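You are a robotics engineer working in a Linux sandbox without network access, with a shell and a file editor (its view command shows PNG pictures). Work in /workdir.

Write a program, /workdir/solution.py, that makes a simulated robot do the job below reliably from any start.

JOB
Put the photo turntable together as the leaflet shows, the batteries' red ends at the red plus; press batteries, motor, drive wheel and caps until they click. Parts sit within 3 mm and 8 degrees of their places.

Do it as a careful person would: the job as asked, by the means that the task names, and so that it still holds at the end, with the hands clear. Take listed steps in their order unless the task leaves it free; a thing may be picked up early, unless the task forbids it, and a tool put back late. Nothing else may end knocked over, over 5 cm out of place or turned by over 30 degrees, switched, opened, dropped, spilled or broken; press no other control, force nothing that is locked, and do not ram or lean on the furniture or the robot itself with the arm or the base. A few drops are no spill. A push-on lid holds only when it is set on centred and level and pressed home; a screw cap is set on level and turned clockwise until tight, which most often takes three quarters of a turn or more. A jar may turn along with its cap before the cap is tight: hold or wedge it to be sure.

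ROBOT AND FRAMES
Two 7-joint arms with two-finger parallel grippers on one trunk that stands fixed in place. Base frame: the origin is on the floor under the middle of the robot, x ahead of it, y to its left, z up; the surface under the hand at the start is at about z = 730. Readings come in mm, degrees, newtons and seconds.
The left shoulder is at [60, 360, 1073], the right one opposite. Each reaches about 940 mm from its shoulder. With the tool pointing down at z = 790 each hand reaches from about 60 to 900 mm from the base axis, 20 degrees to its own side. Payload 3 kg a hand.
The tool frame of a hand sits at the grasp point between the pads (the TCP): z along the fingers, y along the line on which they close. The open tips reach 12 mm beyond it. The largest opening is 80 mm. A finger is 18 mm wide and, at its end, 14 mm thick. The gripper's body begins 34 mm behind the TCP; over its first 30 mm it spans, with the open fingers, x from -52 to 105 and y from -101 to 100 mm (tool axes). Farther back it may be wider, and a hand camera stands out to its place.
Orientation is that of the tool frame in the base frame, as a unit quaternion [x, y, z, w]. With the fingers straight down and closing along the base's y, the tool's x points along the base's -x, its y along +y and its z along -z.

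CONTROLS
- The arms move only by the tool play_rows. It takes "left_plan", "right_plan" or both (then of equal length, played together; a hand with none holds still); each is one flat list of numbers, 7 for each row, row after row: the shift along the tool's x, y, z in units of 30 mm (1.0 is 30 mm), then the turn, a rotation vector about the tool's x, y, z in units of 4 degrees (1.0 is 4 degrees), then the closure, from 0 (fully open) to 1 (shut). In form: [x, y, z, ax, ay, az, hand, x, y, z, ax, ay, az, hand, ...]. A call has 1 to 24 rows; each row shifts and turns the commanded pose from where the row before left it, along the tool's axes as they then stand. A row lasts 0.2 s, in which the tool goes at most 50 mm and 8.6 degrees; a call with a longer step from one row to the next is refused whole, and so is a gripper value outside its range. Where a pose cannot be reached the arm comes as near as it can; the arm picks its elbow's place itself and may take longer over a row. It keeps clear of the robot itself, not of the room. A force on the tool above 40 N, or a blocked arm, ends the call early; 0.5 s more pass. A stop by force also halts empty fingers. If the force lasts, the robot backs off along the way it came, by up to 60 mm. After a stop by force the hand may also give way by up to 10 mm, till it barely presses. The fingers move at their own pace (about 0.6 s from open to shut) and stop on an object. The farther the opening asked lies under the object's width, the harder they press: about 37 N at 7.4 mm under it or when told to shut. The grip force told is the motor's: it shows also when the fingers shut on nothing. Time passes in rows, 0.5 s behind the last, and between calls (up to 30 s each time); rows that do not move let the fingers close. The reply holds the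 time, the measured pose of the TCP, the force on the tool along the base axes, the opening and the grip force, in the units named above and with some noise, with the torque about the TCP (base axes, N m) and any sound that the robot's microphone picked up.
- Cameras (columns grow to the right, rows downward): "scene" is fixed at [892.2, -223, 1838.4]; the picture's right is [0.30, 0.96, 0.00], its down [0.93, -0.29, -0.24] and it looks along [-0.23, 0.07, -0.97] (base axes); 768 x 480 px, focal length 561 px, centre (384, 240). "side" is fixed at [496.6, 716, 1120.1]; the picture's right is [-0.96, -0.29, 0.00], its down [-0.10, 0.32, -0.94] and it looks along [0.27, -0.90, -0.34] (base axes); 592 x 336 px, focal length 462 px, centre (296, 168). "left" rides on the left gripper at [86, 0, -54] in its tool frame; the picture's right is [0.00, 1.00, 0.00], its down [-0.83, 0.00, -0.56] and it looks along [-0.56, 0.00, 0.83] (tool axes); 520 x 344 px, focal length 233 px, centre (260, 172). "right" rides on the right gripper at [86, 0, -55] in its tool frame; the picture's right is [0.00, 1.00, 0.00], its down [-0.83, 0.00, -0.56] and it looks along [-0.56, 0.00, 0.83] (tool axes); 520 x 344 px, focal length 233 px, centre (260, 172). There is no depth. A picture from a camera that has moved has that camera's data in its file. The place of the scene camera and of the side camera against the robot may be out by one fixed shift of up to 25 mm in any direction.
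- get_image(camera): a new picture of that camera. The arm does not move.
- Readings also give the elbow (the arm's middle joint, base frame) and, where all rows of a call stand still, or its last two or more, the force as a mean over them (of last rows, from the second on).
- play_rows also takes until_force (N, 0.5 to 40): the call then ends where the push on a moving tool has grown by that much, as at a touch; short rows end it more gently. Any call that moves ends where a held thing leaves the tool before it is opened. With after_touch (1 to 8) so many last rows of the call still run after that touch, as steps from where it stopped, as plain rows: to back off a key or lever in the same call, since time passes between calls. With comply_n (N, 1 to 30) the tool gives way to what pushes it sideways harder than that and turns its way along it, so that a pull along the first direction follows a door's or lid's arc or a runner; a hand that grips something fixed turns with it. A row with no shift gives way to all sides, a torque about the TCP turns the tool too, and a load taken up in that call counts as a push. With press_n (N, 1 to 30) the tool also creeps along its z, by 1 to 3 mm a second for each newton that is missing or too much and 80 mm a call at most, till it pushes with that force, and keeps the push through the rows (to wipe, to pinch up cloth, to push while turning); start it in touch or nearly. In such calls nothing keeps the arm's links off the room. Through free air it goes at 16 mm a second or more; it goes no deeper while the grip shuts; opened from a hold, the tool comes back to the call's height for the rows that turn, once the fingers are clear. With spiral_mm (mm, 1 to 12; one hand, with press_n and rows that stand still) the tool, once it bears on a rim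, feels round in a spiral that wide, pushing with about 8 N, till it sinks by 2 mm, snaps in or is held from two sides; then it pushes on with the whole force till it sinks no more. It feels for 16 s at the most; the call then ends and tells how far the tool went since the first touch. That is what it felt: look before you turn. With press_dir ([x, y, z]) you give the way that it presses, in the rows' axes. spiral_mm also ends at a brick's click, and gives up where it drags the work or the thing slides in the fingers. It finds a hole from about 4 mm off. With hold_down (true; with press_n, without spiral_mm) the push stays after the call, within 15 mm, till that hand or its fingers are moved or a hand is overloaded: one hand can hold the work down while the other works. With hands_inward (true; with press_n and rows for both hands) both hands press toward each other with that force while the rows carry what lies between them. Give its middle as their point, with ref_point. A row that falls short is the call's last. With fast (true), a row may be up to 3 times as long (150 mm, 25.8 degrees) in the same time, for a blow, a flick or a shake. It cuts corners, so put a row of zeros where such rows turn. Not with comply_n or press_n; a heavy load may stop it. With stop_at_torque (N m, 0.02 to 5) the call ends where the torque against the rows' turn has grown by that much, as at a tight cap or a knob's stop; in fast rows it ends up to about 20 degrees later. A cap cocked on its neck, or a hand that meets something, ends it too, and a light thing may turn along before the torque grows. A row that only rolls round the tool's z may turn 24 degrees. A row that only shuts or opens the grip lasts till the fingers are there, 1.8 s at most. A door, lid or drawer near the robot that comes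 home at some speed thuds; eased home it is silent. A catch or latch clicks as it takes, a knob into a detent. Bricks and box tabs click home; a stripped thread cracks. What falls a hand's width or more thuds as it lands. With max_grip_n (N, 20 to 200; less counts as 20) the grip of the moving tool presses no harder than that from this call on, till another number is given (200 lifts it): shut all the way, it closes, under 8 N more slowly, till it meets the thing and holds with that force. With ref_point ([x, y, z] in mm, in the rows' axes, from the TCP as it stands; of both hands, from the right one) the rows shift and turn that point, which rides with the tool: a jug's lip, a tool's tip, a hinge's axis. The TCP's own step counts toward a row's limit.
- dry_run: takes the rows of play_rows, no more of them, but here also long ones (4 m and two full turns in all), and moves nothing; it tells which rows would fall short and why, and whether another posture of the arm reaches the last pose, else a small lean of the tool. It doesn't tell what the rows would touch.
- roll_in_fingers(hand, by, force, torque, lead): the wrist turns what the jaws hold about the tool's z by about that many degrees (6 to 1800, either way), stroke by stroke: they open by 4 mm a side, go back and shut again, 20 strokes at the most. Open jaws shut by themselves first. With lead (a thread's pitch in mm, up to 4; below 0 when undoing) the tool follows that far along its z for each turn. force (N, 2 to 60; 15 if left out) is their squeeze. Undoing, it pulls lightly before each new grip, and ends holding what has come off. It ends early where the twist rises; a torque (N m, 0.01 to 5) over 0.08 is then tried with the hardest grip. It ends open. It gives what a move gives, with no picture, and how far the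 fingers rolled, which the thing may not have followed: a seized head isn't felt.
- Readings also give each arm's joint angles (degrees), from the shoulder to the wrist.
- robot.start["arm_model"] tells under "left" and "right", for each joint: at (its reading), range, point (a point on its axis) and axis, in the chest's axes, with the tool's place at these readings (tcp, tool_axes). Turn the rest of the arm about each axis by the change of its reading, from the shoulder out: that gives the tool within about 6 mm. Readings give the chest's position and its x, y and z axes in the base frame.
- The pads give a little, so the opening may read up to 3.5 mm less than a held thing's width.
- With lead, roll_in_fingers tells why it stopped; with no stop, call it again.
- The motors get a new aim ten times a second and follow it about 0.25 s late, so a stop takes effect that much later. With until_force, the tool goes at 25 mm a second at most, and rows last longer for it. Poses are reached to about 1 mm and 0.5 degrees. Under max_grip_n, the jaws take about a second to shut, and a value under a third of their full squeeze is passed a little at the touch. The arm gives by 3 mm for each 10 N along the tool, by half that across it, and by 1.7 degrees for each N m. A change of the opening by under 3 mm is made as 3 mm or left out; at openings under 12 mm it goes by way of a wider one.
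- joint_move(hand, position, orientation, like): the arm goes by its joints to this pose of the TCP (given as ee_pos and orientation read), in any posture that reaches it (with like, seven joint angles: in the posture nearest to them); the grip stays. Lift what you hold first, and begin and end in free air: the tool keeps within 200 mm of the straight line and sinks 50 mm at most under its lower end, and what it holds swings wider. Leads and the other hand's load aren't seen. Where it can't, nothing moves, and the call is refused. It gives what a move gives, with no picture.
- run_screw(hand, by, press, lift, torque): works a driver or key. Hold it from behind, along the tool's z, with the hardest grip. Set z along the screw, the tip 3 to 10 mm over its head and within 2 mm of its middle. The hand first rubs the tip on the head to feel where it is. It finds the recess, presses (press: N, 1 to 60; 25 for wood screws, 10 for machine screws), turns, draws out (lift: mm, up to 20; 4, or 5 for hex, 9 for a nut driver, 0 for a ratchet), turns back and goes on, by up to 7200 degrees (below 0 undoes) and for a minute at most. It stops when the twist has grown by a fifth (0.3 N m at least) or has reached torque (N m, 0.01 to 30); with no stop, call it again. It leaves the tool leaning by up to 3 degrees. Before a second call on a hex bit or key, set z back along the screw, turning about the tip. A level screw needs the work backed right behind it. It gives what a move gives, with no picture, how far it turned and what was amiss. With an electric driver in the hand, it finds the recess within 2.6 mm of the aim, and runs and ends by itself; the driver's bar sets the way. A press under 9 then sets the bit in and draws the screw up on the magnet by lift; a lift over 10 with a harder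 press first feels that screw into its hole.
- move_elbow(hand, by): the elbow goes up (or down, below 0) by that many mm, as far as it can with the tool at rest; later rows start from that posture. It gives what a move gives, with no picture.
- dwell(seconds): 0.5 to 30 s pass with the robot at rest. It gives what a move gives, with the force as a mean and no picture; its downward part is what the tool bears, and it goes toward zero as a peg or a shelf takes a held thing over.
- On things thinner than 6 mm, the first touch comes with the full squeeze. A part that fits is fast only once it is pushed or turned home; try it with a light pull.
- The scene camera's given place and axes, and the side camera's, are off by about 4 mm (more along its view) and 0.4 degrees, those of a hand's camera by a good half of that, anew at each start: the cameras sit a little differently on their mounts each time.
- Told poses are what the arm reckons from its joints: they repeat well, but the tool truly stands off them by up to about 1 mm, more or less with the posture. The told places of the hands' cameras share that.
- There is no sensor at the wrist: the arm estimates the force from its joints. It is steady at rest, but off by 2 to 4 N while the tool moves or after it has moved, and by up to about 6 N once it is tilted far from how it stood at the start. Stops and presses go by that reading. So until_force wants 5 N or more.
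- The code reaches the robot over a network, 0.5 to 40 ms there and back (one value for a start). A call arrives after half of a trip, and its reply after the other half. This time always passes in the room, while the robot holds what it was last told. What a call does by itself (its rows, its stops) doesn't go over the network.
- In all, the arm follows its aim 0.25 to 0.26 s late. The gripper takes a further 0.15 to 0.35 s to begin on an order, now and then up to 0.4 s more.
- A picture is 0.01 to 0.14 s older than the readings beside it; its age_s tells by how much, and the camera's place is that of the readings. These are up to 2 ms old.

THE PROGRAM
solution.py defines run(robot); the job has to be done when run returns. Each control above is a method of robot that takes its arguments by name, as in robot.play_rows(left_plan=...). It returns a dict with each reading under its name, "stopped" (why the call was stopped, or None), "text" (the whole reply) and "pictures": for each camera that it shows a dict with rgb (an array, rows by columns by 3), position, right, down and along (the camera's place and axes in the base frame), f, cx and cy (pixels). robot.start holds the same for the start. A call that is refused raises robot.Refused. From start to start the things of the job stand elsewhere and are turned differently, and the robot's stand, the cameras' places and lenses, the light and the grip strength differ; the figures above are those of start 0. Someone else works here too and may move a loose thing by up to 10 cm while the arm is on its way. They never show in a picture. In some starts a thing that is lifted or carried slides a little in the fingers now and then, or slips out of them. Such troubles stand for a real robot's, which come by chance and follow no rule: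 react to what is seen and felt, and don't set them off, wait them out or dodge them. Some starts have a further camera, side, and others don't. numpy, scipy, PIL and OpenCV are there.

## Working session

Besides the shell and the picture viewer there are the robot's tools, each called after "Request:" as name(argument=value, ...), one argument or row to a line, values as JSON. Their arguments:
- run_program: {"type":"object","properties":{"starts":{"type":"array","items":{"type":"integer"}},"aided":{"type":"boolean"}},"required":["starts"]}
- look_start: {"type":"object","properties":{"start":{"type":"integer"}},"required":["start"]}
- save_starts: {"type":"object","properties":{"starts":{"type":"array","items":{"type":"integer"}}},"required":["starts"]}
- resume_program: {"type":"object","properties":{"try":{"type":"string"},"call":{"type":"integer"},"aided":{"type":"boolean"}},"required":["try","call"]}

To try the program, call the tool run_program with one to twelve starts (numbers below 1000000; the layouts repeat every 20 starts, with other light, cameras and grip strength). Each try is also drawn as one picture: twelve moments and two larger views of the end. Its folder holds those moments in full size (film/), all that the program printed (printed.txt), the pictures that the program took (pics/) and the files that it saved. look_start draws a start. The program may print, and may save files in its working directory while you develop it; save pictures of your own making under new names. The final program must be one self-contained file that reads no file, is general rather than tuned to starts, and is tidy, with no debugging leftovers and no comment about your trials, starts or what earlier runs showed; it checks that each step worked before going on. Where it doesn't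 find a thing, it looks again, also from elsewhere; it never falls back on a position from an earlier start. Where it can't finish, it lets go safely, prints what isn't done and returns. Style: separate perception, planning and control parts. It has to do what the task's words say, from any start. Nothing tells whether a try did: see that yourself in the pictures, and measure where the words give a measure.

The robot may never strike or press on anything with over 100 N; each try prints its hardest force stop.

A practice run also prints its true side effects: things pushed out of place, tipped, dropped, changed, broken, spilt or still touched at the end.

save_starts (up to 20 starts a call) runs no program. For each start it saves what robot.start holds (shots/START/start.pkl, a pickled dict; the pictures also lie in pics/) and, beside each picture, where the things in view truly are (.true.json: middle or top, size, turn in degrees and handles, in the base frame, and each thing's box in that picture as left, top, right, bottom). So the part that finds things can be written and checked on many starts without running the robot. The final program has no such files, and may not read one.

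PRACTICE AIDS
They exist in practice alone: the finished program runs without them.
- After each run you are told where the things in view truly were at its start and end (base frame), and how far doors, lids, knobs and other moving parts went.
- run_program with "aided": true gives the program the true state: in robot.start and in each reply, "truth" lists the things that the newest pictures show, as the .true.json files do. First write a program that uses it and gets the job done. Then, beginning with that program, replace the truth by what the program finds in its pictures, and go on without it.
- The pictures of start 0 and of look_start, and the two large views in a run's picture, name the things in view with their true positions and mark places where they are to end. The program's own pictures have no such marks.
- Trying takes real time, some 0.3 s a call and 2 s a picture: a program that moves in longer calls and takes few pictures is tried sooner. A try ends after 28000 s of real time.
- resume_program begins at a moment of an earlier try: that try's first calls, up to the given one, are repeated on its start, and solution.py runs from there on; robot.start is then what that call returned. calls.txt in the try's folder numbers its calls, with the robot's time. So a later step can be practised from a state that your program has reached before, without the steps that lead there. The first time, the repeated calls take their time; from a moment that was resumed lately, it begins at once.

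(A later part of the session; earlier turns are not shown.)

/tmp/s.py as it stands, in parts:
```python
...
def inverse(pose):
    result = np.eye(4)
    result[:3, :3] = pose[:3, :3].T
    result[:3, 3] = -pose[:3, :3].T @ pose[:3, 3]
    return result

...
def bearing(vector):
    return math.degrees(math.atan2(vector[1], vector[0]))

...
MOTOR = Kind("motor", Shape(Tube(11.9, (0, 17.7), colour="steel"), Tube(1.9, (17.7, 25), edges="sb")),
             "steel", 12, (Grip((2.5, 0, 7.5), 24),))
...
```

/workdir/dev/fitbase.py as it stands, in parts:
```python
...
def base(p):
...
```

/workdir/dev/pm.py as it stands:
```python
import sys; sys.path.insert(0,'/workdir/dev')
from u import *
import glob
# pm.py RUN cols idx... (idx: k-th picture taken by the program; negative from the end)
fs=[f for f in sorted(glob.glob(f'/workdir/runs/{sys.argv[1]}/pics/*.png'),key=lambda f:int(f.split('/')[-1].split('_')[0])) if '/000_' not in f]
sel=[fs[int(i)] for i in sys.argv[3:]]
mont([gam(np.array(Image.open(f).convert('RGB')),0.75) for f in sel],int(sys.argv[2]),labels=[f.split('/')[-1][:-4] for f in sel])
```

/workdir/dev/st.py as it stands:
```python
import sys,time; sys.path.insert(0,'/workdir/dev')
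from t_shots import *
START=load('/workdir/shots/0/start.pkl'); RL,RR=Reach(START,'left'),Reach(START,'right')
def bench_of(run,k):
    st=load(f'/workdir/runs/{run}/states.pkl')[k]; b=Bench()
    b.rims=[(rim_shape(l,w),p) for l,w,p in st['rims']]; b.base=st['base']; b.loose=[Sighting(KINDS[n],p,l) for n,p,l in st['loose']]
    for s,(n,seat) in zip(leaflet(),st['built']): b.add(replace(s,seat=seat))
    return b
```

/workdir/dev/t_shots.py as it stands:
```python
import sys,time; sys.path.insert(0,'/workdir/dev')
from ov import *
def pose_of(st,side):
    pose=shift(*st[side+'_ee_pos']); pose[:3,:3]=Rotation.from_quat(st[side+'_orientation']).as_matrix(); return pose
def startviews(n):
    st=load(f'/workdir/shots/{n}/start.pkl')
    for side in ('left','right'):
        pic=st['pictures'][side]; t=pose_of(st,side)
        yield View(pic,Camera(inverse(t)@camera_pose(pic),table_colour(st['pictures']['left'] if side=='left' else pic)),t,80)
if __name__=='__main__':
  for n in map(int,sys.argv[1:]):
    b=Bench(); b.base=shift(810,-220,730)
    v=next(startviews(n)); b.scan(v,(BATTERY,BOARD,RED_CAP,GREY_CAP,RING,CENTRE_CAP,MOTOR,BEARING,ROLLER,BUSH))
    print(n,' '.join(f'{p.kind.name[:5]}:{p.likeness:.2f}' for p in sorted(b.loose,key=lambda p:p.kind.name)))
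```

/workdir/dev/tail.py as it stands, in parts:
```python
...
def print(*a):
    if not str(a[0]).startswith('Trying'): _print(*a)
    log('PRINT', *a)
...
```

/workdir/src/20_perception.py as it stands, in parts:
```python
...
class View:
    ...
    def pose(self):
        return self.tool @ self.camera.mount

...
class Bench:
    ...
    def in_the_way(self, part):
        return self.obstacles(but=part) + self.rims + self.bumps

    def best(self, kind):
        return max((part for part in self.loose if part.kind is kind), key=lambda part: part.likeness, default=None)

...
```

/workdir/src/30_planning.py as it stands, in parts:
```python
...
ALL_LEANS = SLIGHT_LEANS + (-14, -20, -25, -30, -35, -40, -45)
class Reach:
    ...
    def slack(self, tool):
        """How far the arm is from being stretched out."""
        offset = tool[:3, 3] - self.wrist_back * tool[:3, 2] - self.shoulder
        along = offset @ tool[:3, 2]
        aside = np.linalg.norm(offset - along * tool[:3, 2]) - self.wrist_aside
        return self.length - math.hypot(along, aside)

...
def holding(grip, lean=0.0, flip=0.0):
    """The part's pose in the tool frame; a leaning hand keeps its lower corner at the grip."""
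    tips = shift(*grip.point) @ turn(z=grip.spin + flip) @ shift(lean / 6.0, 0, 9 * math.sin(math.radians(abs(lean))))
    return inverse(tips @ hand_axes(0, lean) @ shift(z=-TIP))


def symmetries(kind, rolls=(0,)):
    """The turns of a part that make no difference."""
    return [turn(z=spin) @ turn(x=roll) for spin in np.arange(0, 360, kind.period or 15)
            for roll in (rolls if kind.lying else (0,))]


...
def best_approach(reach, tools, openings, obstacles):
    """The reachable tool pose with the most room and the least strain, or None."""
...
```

```bash
cd /workdir && sed -n '/=== step 0/,/=== step 1 /p' runs/022_start203/log.txt | grep -v home_in | cut -c1-170; sed -n 50,64p runs/022_start203/calls.txt | cut -c1-200; for r in 208 211 202 213; do echo "#### $r"; sed -n '/=== step 16/,/=== step 17/p' runs/022_start$r/log.txt | grep -v -e home_in -e 'free z' | cut -c1-150 | head -24; done
```

```text
  44 === step 0 battery t 73.50
  46 observe battery [675.54 132.37 742.05] [0.00 0.00 -92.07] 0.81
  46 take (87.93 [0.00 -0.00 0.00]) 26 6.06 9.56
  49    free z -0.37
  49 observe battery [675.44 132.26 742.20] [0.00 0.00 -91.96] 0.79
  52    at grasp [-0.04 -0.16 0.20]
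  53 closed 13.30 29.80
  54 leave (88.31 [0.36 14.99 0.00]) 5.76
  56    held [-0.00 0.00 -0.86] 0.30 | slid 3.50 -1.18 0.66
  56 PRINT Trying again, as the battery has slid in the fingers
  60    ! stopped in row 24 (right hand): the held thing left the tool; the commanded pose is now the measured one
  60    > heard: thud
  60 PRINT Trying again, as the battery slipped out of the fingers
  65 spot [657.67 115.47 742.20] [0.00 0.00 0.00]
  67 observe battery [678.20 211.82 741.97] [-0.00 -0.00 -92.23] 0.84
  67 take (-92.23 [-0.00 -0.00 0.00]) 26 6.17 2.98
  70    free z -0.42
  70 observe battery [678.23 211.93 742.20] [0.00 0.00 -91.98] 0.81
  73    at grasp [-0.03 -0.02 -0.20]
  74 closed 13.30 30.10
  77    held [0.01 0.06 -0.35] 0.67 | slid -0.21 -0.47 0.67
  79    ! touch
  79 set down [657.64 115.97 748.15] [-0.70 0.40 2.20]
  84 observe battery [658.29 116.42 746.41] [0.11 0.19 -0.68] 0.78
  84 take (-0.68 [0.11 0.19 0.00]) 26 7.10 8.60
  87 observe battery [658.57 116.49 746.28] [0.11 0.19 -0.89] 0.65
  90    at grasp [-0.20 -0.08 -0.18]
  91 closed 13.40 29.50
  92 leave (-91.18 [0.40 14.99 0.00]) 8.00
  94    held [-0.00 -0.05 -0.78] 0.65 | slid -0.78 0.11 0.68
  94 base [748.92 -201.26 730.03] -1.53 0.56
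  98 probe 0 0 [0.29 0.47 8.32] entry 10 [-2.00 -1.20 6.50]
 101 probe 0.70 0 [0.17 0.87 8.52] entry 10 [-2.10 -1.00 6.10]
 104 probe -0.70 0 [-0.19 0.47 6.32] entry 10 [0.70 -1.20 0.80]
 105 down [0.51 0.37 1.02] [-1.80 -1.60 5.40] False
 106    > heard: snap
 106 press 12 [783.50 -202.20 760.40] [-2.30 -1.50 11.30] True
 106 pressed [0.61 0.47 -0.08]
 109 placed [-0.88 -0.83 0.00] [0.00 -0.24 0.65] 0.76
 109 === step 1 battery t 175.70
50 86.7 s play_rows
51 87.4 s play_rows
52 88.7 s play_rows
53 89.8 s play_rows
54 90.7 s play_rows
55 94.6 s play_rows
56 94.6 s get_image
57 96.2 s play_rows
58 100.0 s play_rows
59 100.0 s get_image
60 105.5 s play_rows
61 107.9 s play_rows
62 113.9 s play_rows
63 114.8 s play_rows
64 118.2 s play_rows
#### 208
 378 === step 16 platter ring t 480.60
 381 spot [724.93 -59.53 735.00] [0.00 0.00 0.00]
 383 observe platter ring [813.24 106.10 742.03] [-0.21 -0.14 -0.00] 0.97
 383 take (-0.00 [-0.21 -0.14 0.00]) 71 6.64 3.02
 386 observe platter ring [813.11 106.17 742.00] [-0.22 -0.18 -0.00] 0.92
 389    at grasp [-0.06 -0.04 -0.38]
 390 closed 58.30 24.10
 393    held [0.14 2.14 0.01] 0.86 | slid 0.01 -0.13 0.86
 395    ! touch
 395 set down [725.53 -59.16 740.38] [-0.20 -1.40 0.10]
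 400 observe platter ring [726.40 -60.14 740.37] [-2.80 2.01 -0.10] 0.97
 400 take (-0.10 [-2.80 2.01 0.00]) 71 40.70 6.19
 403 observe platter ring [726.22 -60.14 740.37] [-2.78 1.95 -0.10] 0.93
 406    at grasp [-0.49 0.03 0.28]
 407 closed 58.30 23.80
 408 leave (-0.63 [0.14 -0.25 0.00]) 4.33
 409    ! stopped in row 1 (right hand): the held thing left the tool; the commanded pose is now the measured one
 409 PRINT Trying again, as the platter ring slipped out of the fingers
 415 observe platter ring [725.55 -60.56 740.39] [-2.82 2.05 0.00] 0.97
 415 take (0.00 [-2.82 2.05 0.00]) 71 40.66 6.19
 418 observe platter ring [725.53 -60.53 740.38] [-2.79 2.08 0.00] 0.95
 421    at grasp [-0.52 0.12 -0.41]
 422 closed 58.30 24.30
 423 leave (-0.62 [0.16 -0.04 0.00]) 7.00
#### 211
 393 === step 16 platter ring t 509.00
 396 spot [740.29 24.15 735.00] [0.00 0.00 0.00]
 398 observe platter ring [848.68 155.45 742.63] [-0.16 0.11 0.00] 0.96
 398 take (30.00 [-0.16 0.11 0.00]) 71 7.45 3.98
 401 observe platter ring [848.97 155.44 742.04] [-0.17 -0.10 30.00] 0.92
 404    at grasp [0.43 -0.17 0.15]
 405 closed 58.30 24.10
 407    ! stopped in row 4 (left hand): the held thing left the tool; the commanded pose is now the measured one
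 407 PRINT Trying again, as the platter ring slipped out of the fingers
 412 spot [739.58 35.06 735.00] [0.00 0.00 0.00]
 414 observe platter ring [845.96 157.27 742.39] [-0.04 0.09 0.00] 0.96
 414 take (30.00 [-0.04 0.09 0.00]) 71 7.40 3.97
 417 observe platter ring [846.46 157.23 742.03] [-0.09 -0.06 30.00] 0.87
 420    at grasp [-0.58 0.26 -0.33]
 421 closed 58.30 23.50
 424    held [-0.01 -0.26 -0.30] 0.89 | slid -0.31 0.14 0.89
 426    ! touch
 426 set down [739.47 35.04 741.89] [0.50 -1.60 -0.90]
 431 observe platter ring [738.85 34.74 740.91] [3.64 1.54 -0.15] 0.97
 431 take (-0.15 [3.64 1.53 0.00]) 71 3.53 6.21
 434 observe platter ring [738.71 34.67 740.92] [2.39 -5.83 179.74] 0.94
 437    at grasp [0.22 -0.42 0.30]
 438 closed 58.30 24.30
 439 leave (-1.58 [-0.03 0.08 0.00]) 3.66
#### 202
 393 === step 16 platter ring t 516.00
 396 spot [715.97 22.01 735.00] [0.00 0.00 0.00]
 398 observe platter ring [832.42 157.91 742.25] [0.12 0.18 0.00] 0.95
 398 take (15.00 [0.12 0.18 0.00]) 71 7.51 3.53
 401 observe platter ring [832.59 157.73 742.02] [0.11 0.08 15.00] 0.93
 404    at grasp [0.17 0.09 -0.24]
 405 closed 57.80 39.10
 408    held [0.04 0.52 -0.02] 0.86 | slid -0.02 0.07 0.86
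 410    ! touch
 410 set down [716.29 22.05 742.39] [-0.20 -0.70 -1.00]
 415 observe platter ring [718.41 20.87 740.38] [3.01 1.57 -0.29] 0.97
 415 take (14.71 [3.01 1.56 0.00]) 71 41.43 6.61
 418 observe platter ring [718.38 21.00 740.14] [3.24 1.26 14.70] 0.54
 421    at grasp [0.55 -0.15 -0.03]
 422 closed 58.40 39.10
 423 leave (0.24 [-0.05 -0.25 0.00]) 4.83
 425    held [0.01 0.25 1.36] 0.23 | slid 4.78 -0.57 0.73
 425 PRINT Trying again, as the platter ring has slid in the fingers
 427    held [-0.10 0.03 -0.06] 0.81 | slid -0.09 -0.20 0.83
 429 set down [718.89 21.48 739.96] [1.80 1.60 0.60]
 433 observe platter ring [719.07 21.45 740.05] [3.23 1.17 14.57] 0.95
 433 take (14.57 [3.05 1.56 0.00]) 71 42.20 6.60
 436 observe platter ring [719.08 21.39 740.06] [3.23 1.13 14.57] 0.94
 439    at grasp [-0.04 -0.26 0.18]
#### 213
 406 === step 16 platter ring t 529.90
 409 spot [725.14 58.31 735.00] [0.00 0.00 0.00]
 411 observe platter ring [833.64 159.93 742.61] [0.01 0.14 0.00] 0.89
 411 take (15.00 [0.01 0.14 0.00]) 71 7.67 3.51
 414 observe platter ring [833.74 159.67 742.02] [-0.07 0.03 15.00] 0.91
 417    at grasp [0.15 -0.01 -0.36]
 418 closed 58.40 43.00
 421    held [0.02 -0.06 0.02] 0.89 | slid 0.02 0.07 0.89
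 423    ! touch
 423 set down [725.80 57.93 741.82] [0.20 -0.10 0.80]
 428 observe platter ring [725.77 58.21 741.51] [0.04 -0.58 0.17] 0.96
 428 take (0.17 [0.04 -0.58 0.00]) 71 14.46 6.03
 431 observe platter ring [725.64 57.99 741.96] [0.26 -0.12 -179.83] 0.76
 434    at grasp [-0.26 -0.11 -0.74]
 435 closed 58.20 42.90
 436 leave (1.01 [-0.13 0.01 0.00]) 8.25
 438    held [0.07 -0.25 1.10] 0.24 | slid 3.46 -0.44 0.88
 438 PRINT Trying again, as the platter ring has slid in the fingers
 440    held [0.08 0.03 -0.04] 0.90 | slid -0.04 0.08 0.90
 442 set down [726.09 58.67 741.31] [-0.70 0.20 2.10]
 446 observe platter ring [725.80 58.50 741.25] [0.93 0.10 -179.71] 0.96
 446 take (0.28 [0.07 -0.59 0.00]) 71 14.57 6.04
 449 observe platter ring [725.71 58.31 741.96] [0.24 -0.29 -179.71] 0.85
 452    at grasp [0.75 -0.27 0.05]
```

```bash
cd /workdir && cat > /tmp/t.py <<'E'
exec(open('/workdir/dev/st.py').read())
for run in ('022_start205','022_start218','022_start200'):
    b=bench_of(run,2); p=b.best(MOTOR); print(p.pose[:3,3], b.base[:3,3])
    print([(round(2*s.solids[0][0].bounds[0,1]),round(2*s.solids[0][0].bounds[1,1]),q[:3,3].round(),round(bearing(q[:3,0]))) for s,q in b.rims])
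    for lean in ALL_LEANS:
        hold=holding(MOTOR.grips[0],lean)
        tools=[p.pose@same@inverse(hold) for same in symmetries(MOTOR)]
        a=best_approach(RR,tools,[36,31],b.in_the_way(p))
        print(lean, max(RR.slack(t) for t in tools).round(1), a and (round(a.room,1),round(a.cost,1)),end='; ')
    print()
E
python3 /tmp/t.py; python3 dev/pm.py 022_start205 2 -1 11 12 13
```

```text
[912.87818936 -39.30458951 735.33367532] [ 747.96353764 -199.64135261  730.        ]
[(270, 328, array([764.,  86., 730.]), 0), (268, 328, array([ 765., -484.,  730.]), 0)]
0 -108.9 None; 4 -100.5 None; -4 -95.5 None; 8 -87.8 None; -8 -82.9 None; -14 -65.6 None; -20 -50.5 None; -25 -39.8 None; -30 -31.0 None; -35 -24.2 None; -40 -19.6 None; -45 -17.2 None; 
[915.91897891 -22.23776891 734.26168705] [ 747.28725754 -199.57938935  730.        ]
[(326, 270, array([ 763., -485.,  730.]), 90), (270, 328, array([765.,  86., 730.]), 0)]
0 -117.9 None; 4 -109.5 None; -4 -104.6 None; 8 -96.9 None; -8 -92.0 None; -14 -74.7 None; -20 -59.6 None; -25 -48.9 None; -30 -40.1 None; -35 -33.3 None; -40 -28.6 None; -45 -26.1 None; 
[ 808.23486666 -359.56504139  731.54879516] [ 748.87876492 -206.70654605  730.        ]
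[(270, 330, array([ 763., -485.,  730.]), 0), (330, 275, array([788.,  99., 730.]), 89)]
0 51.7 (np.float64(21.2), np.float64(2.1)); 4 59.8 (np.float64(3.8), np.float64(2.2)); -4 64.7 (np.float64(21.7), np.float64(2.2)); 8 72.1 (np.float64(3.8), np.float64(2.3)); -8 77.0 (np.float64(18.8), np.float64(2.4)); -14 93.6 (np.float64(13.2), np.float64(2.6)); -20 107.8 (np.float64(8.7), np.float64(2.9)); -25 117.5 (np.float64(7.2), np.float64(3.1)); -30 125.1 (np.float64(3.6), np.float64(3.3)); -35 130.5 (np.float64(3.4), np.float64(3.8)); -40 133.4 (np.float64(3.8), np.float64(4.0)); -45 133.9 (np.float64(-0.8), np.float64(17.4)); 
```

View /workdir/pics/m.png

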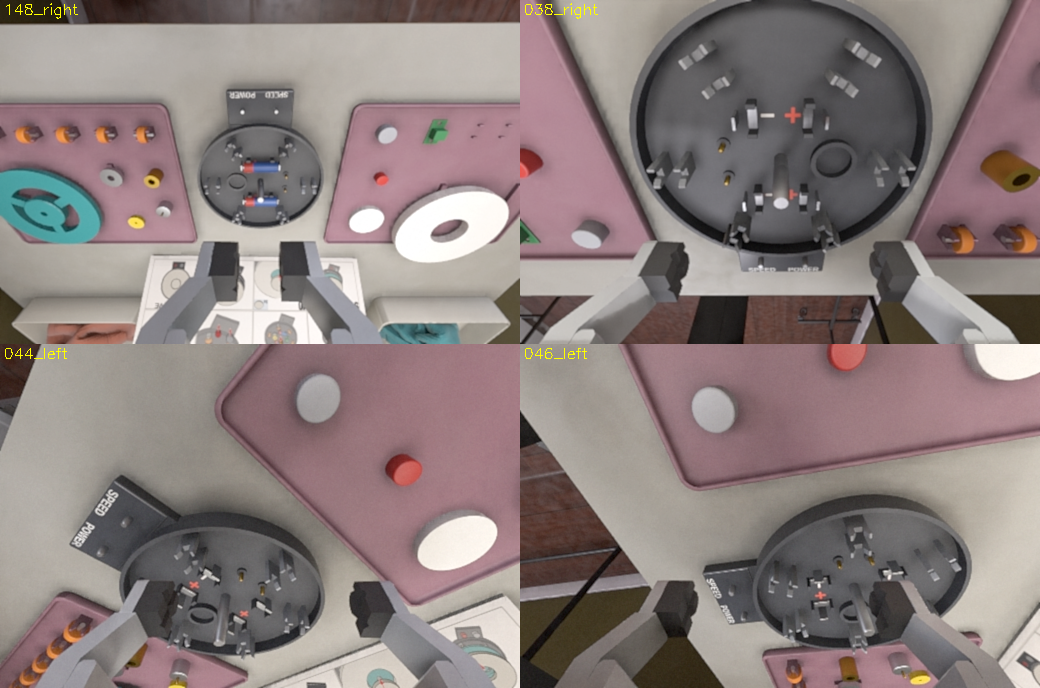

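```bash
cd /workdir && ls runs/022_start205/pics | head -40 | tr '\n' ' '; python3 dev/pm.py 022_start205 2 14 15 16; python3 dev/pm.py 022_start218 2 14 15 16 >/dev/null; python3 dev/pm.py 022_start205 2 14 15 16
```

```text
000_left.json 000_left.png 000_right.json 000_right.png 000_scene.json 000_scene.png 000_side.json 000_side.png 003_left.json 003_left.png 007_right.json 007_right.png 009_right.json 009_right.png 012_right.json 012_right.png 015_right.json 015_right.png 023_right.json 023_right.png 025_right.json 025_right.png 028_right.json 028_right.png 030_right.json 030_right.png 033_right.json 033_right.png 035_right.json 035_right.png 038_right.json 038_right.png 044_left.json 044_left.png 046_left.json 046_left.png 049_left.json 049_left.png 052_right.json 052_right.png 
```

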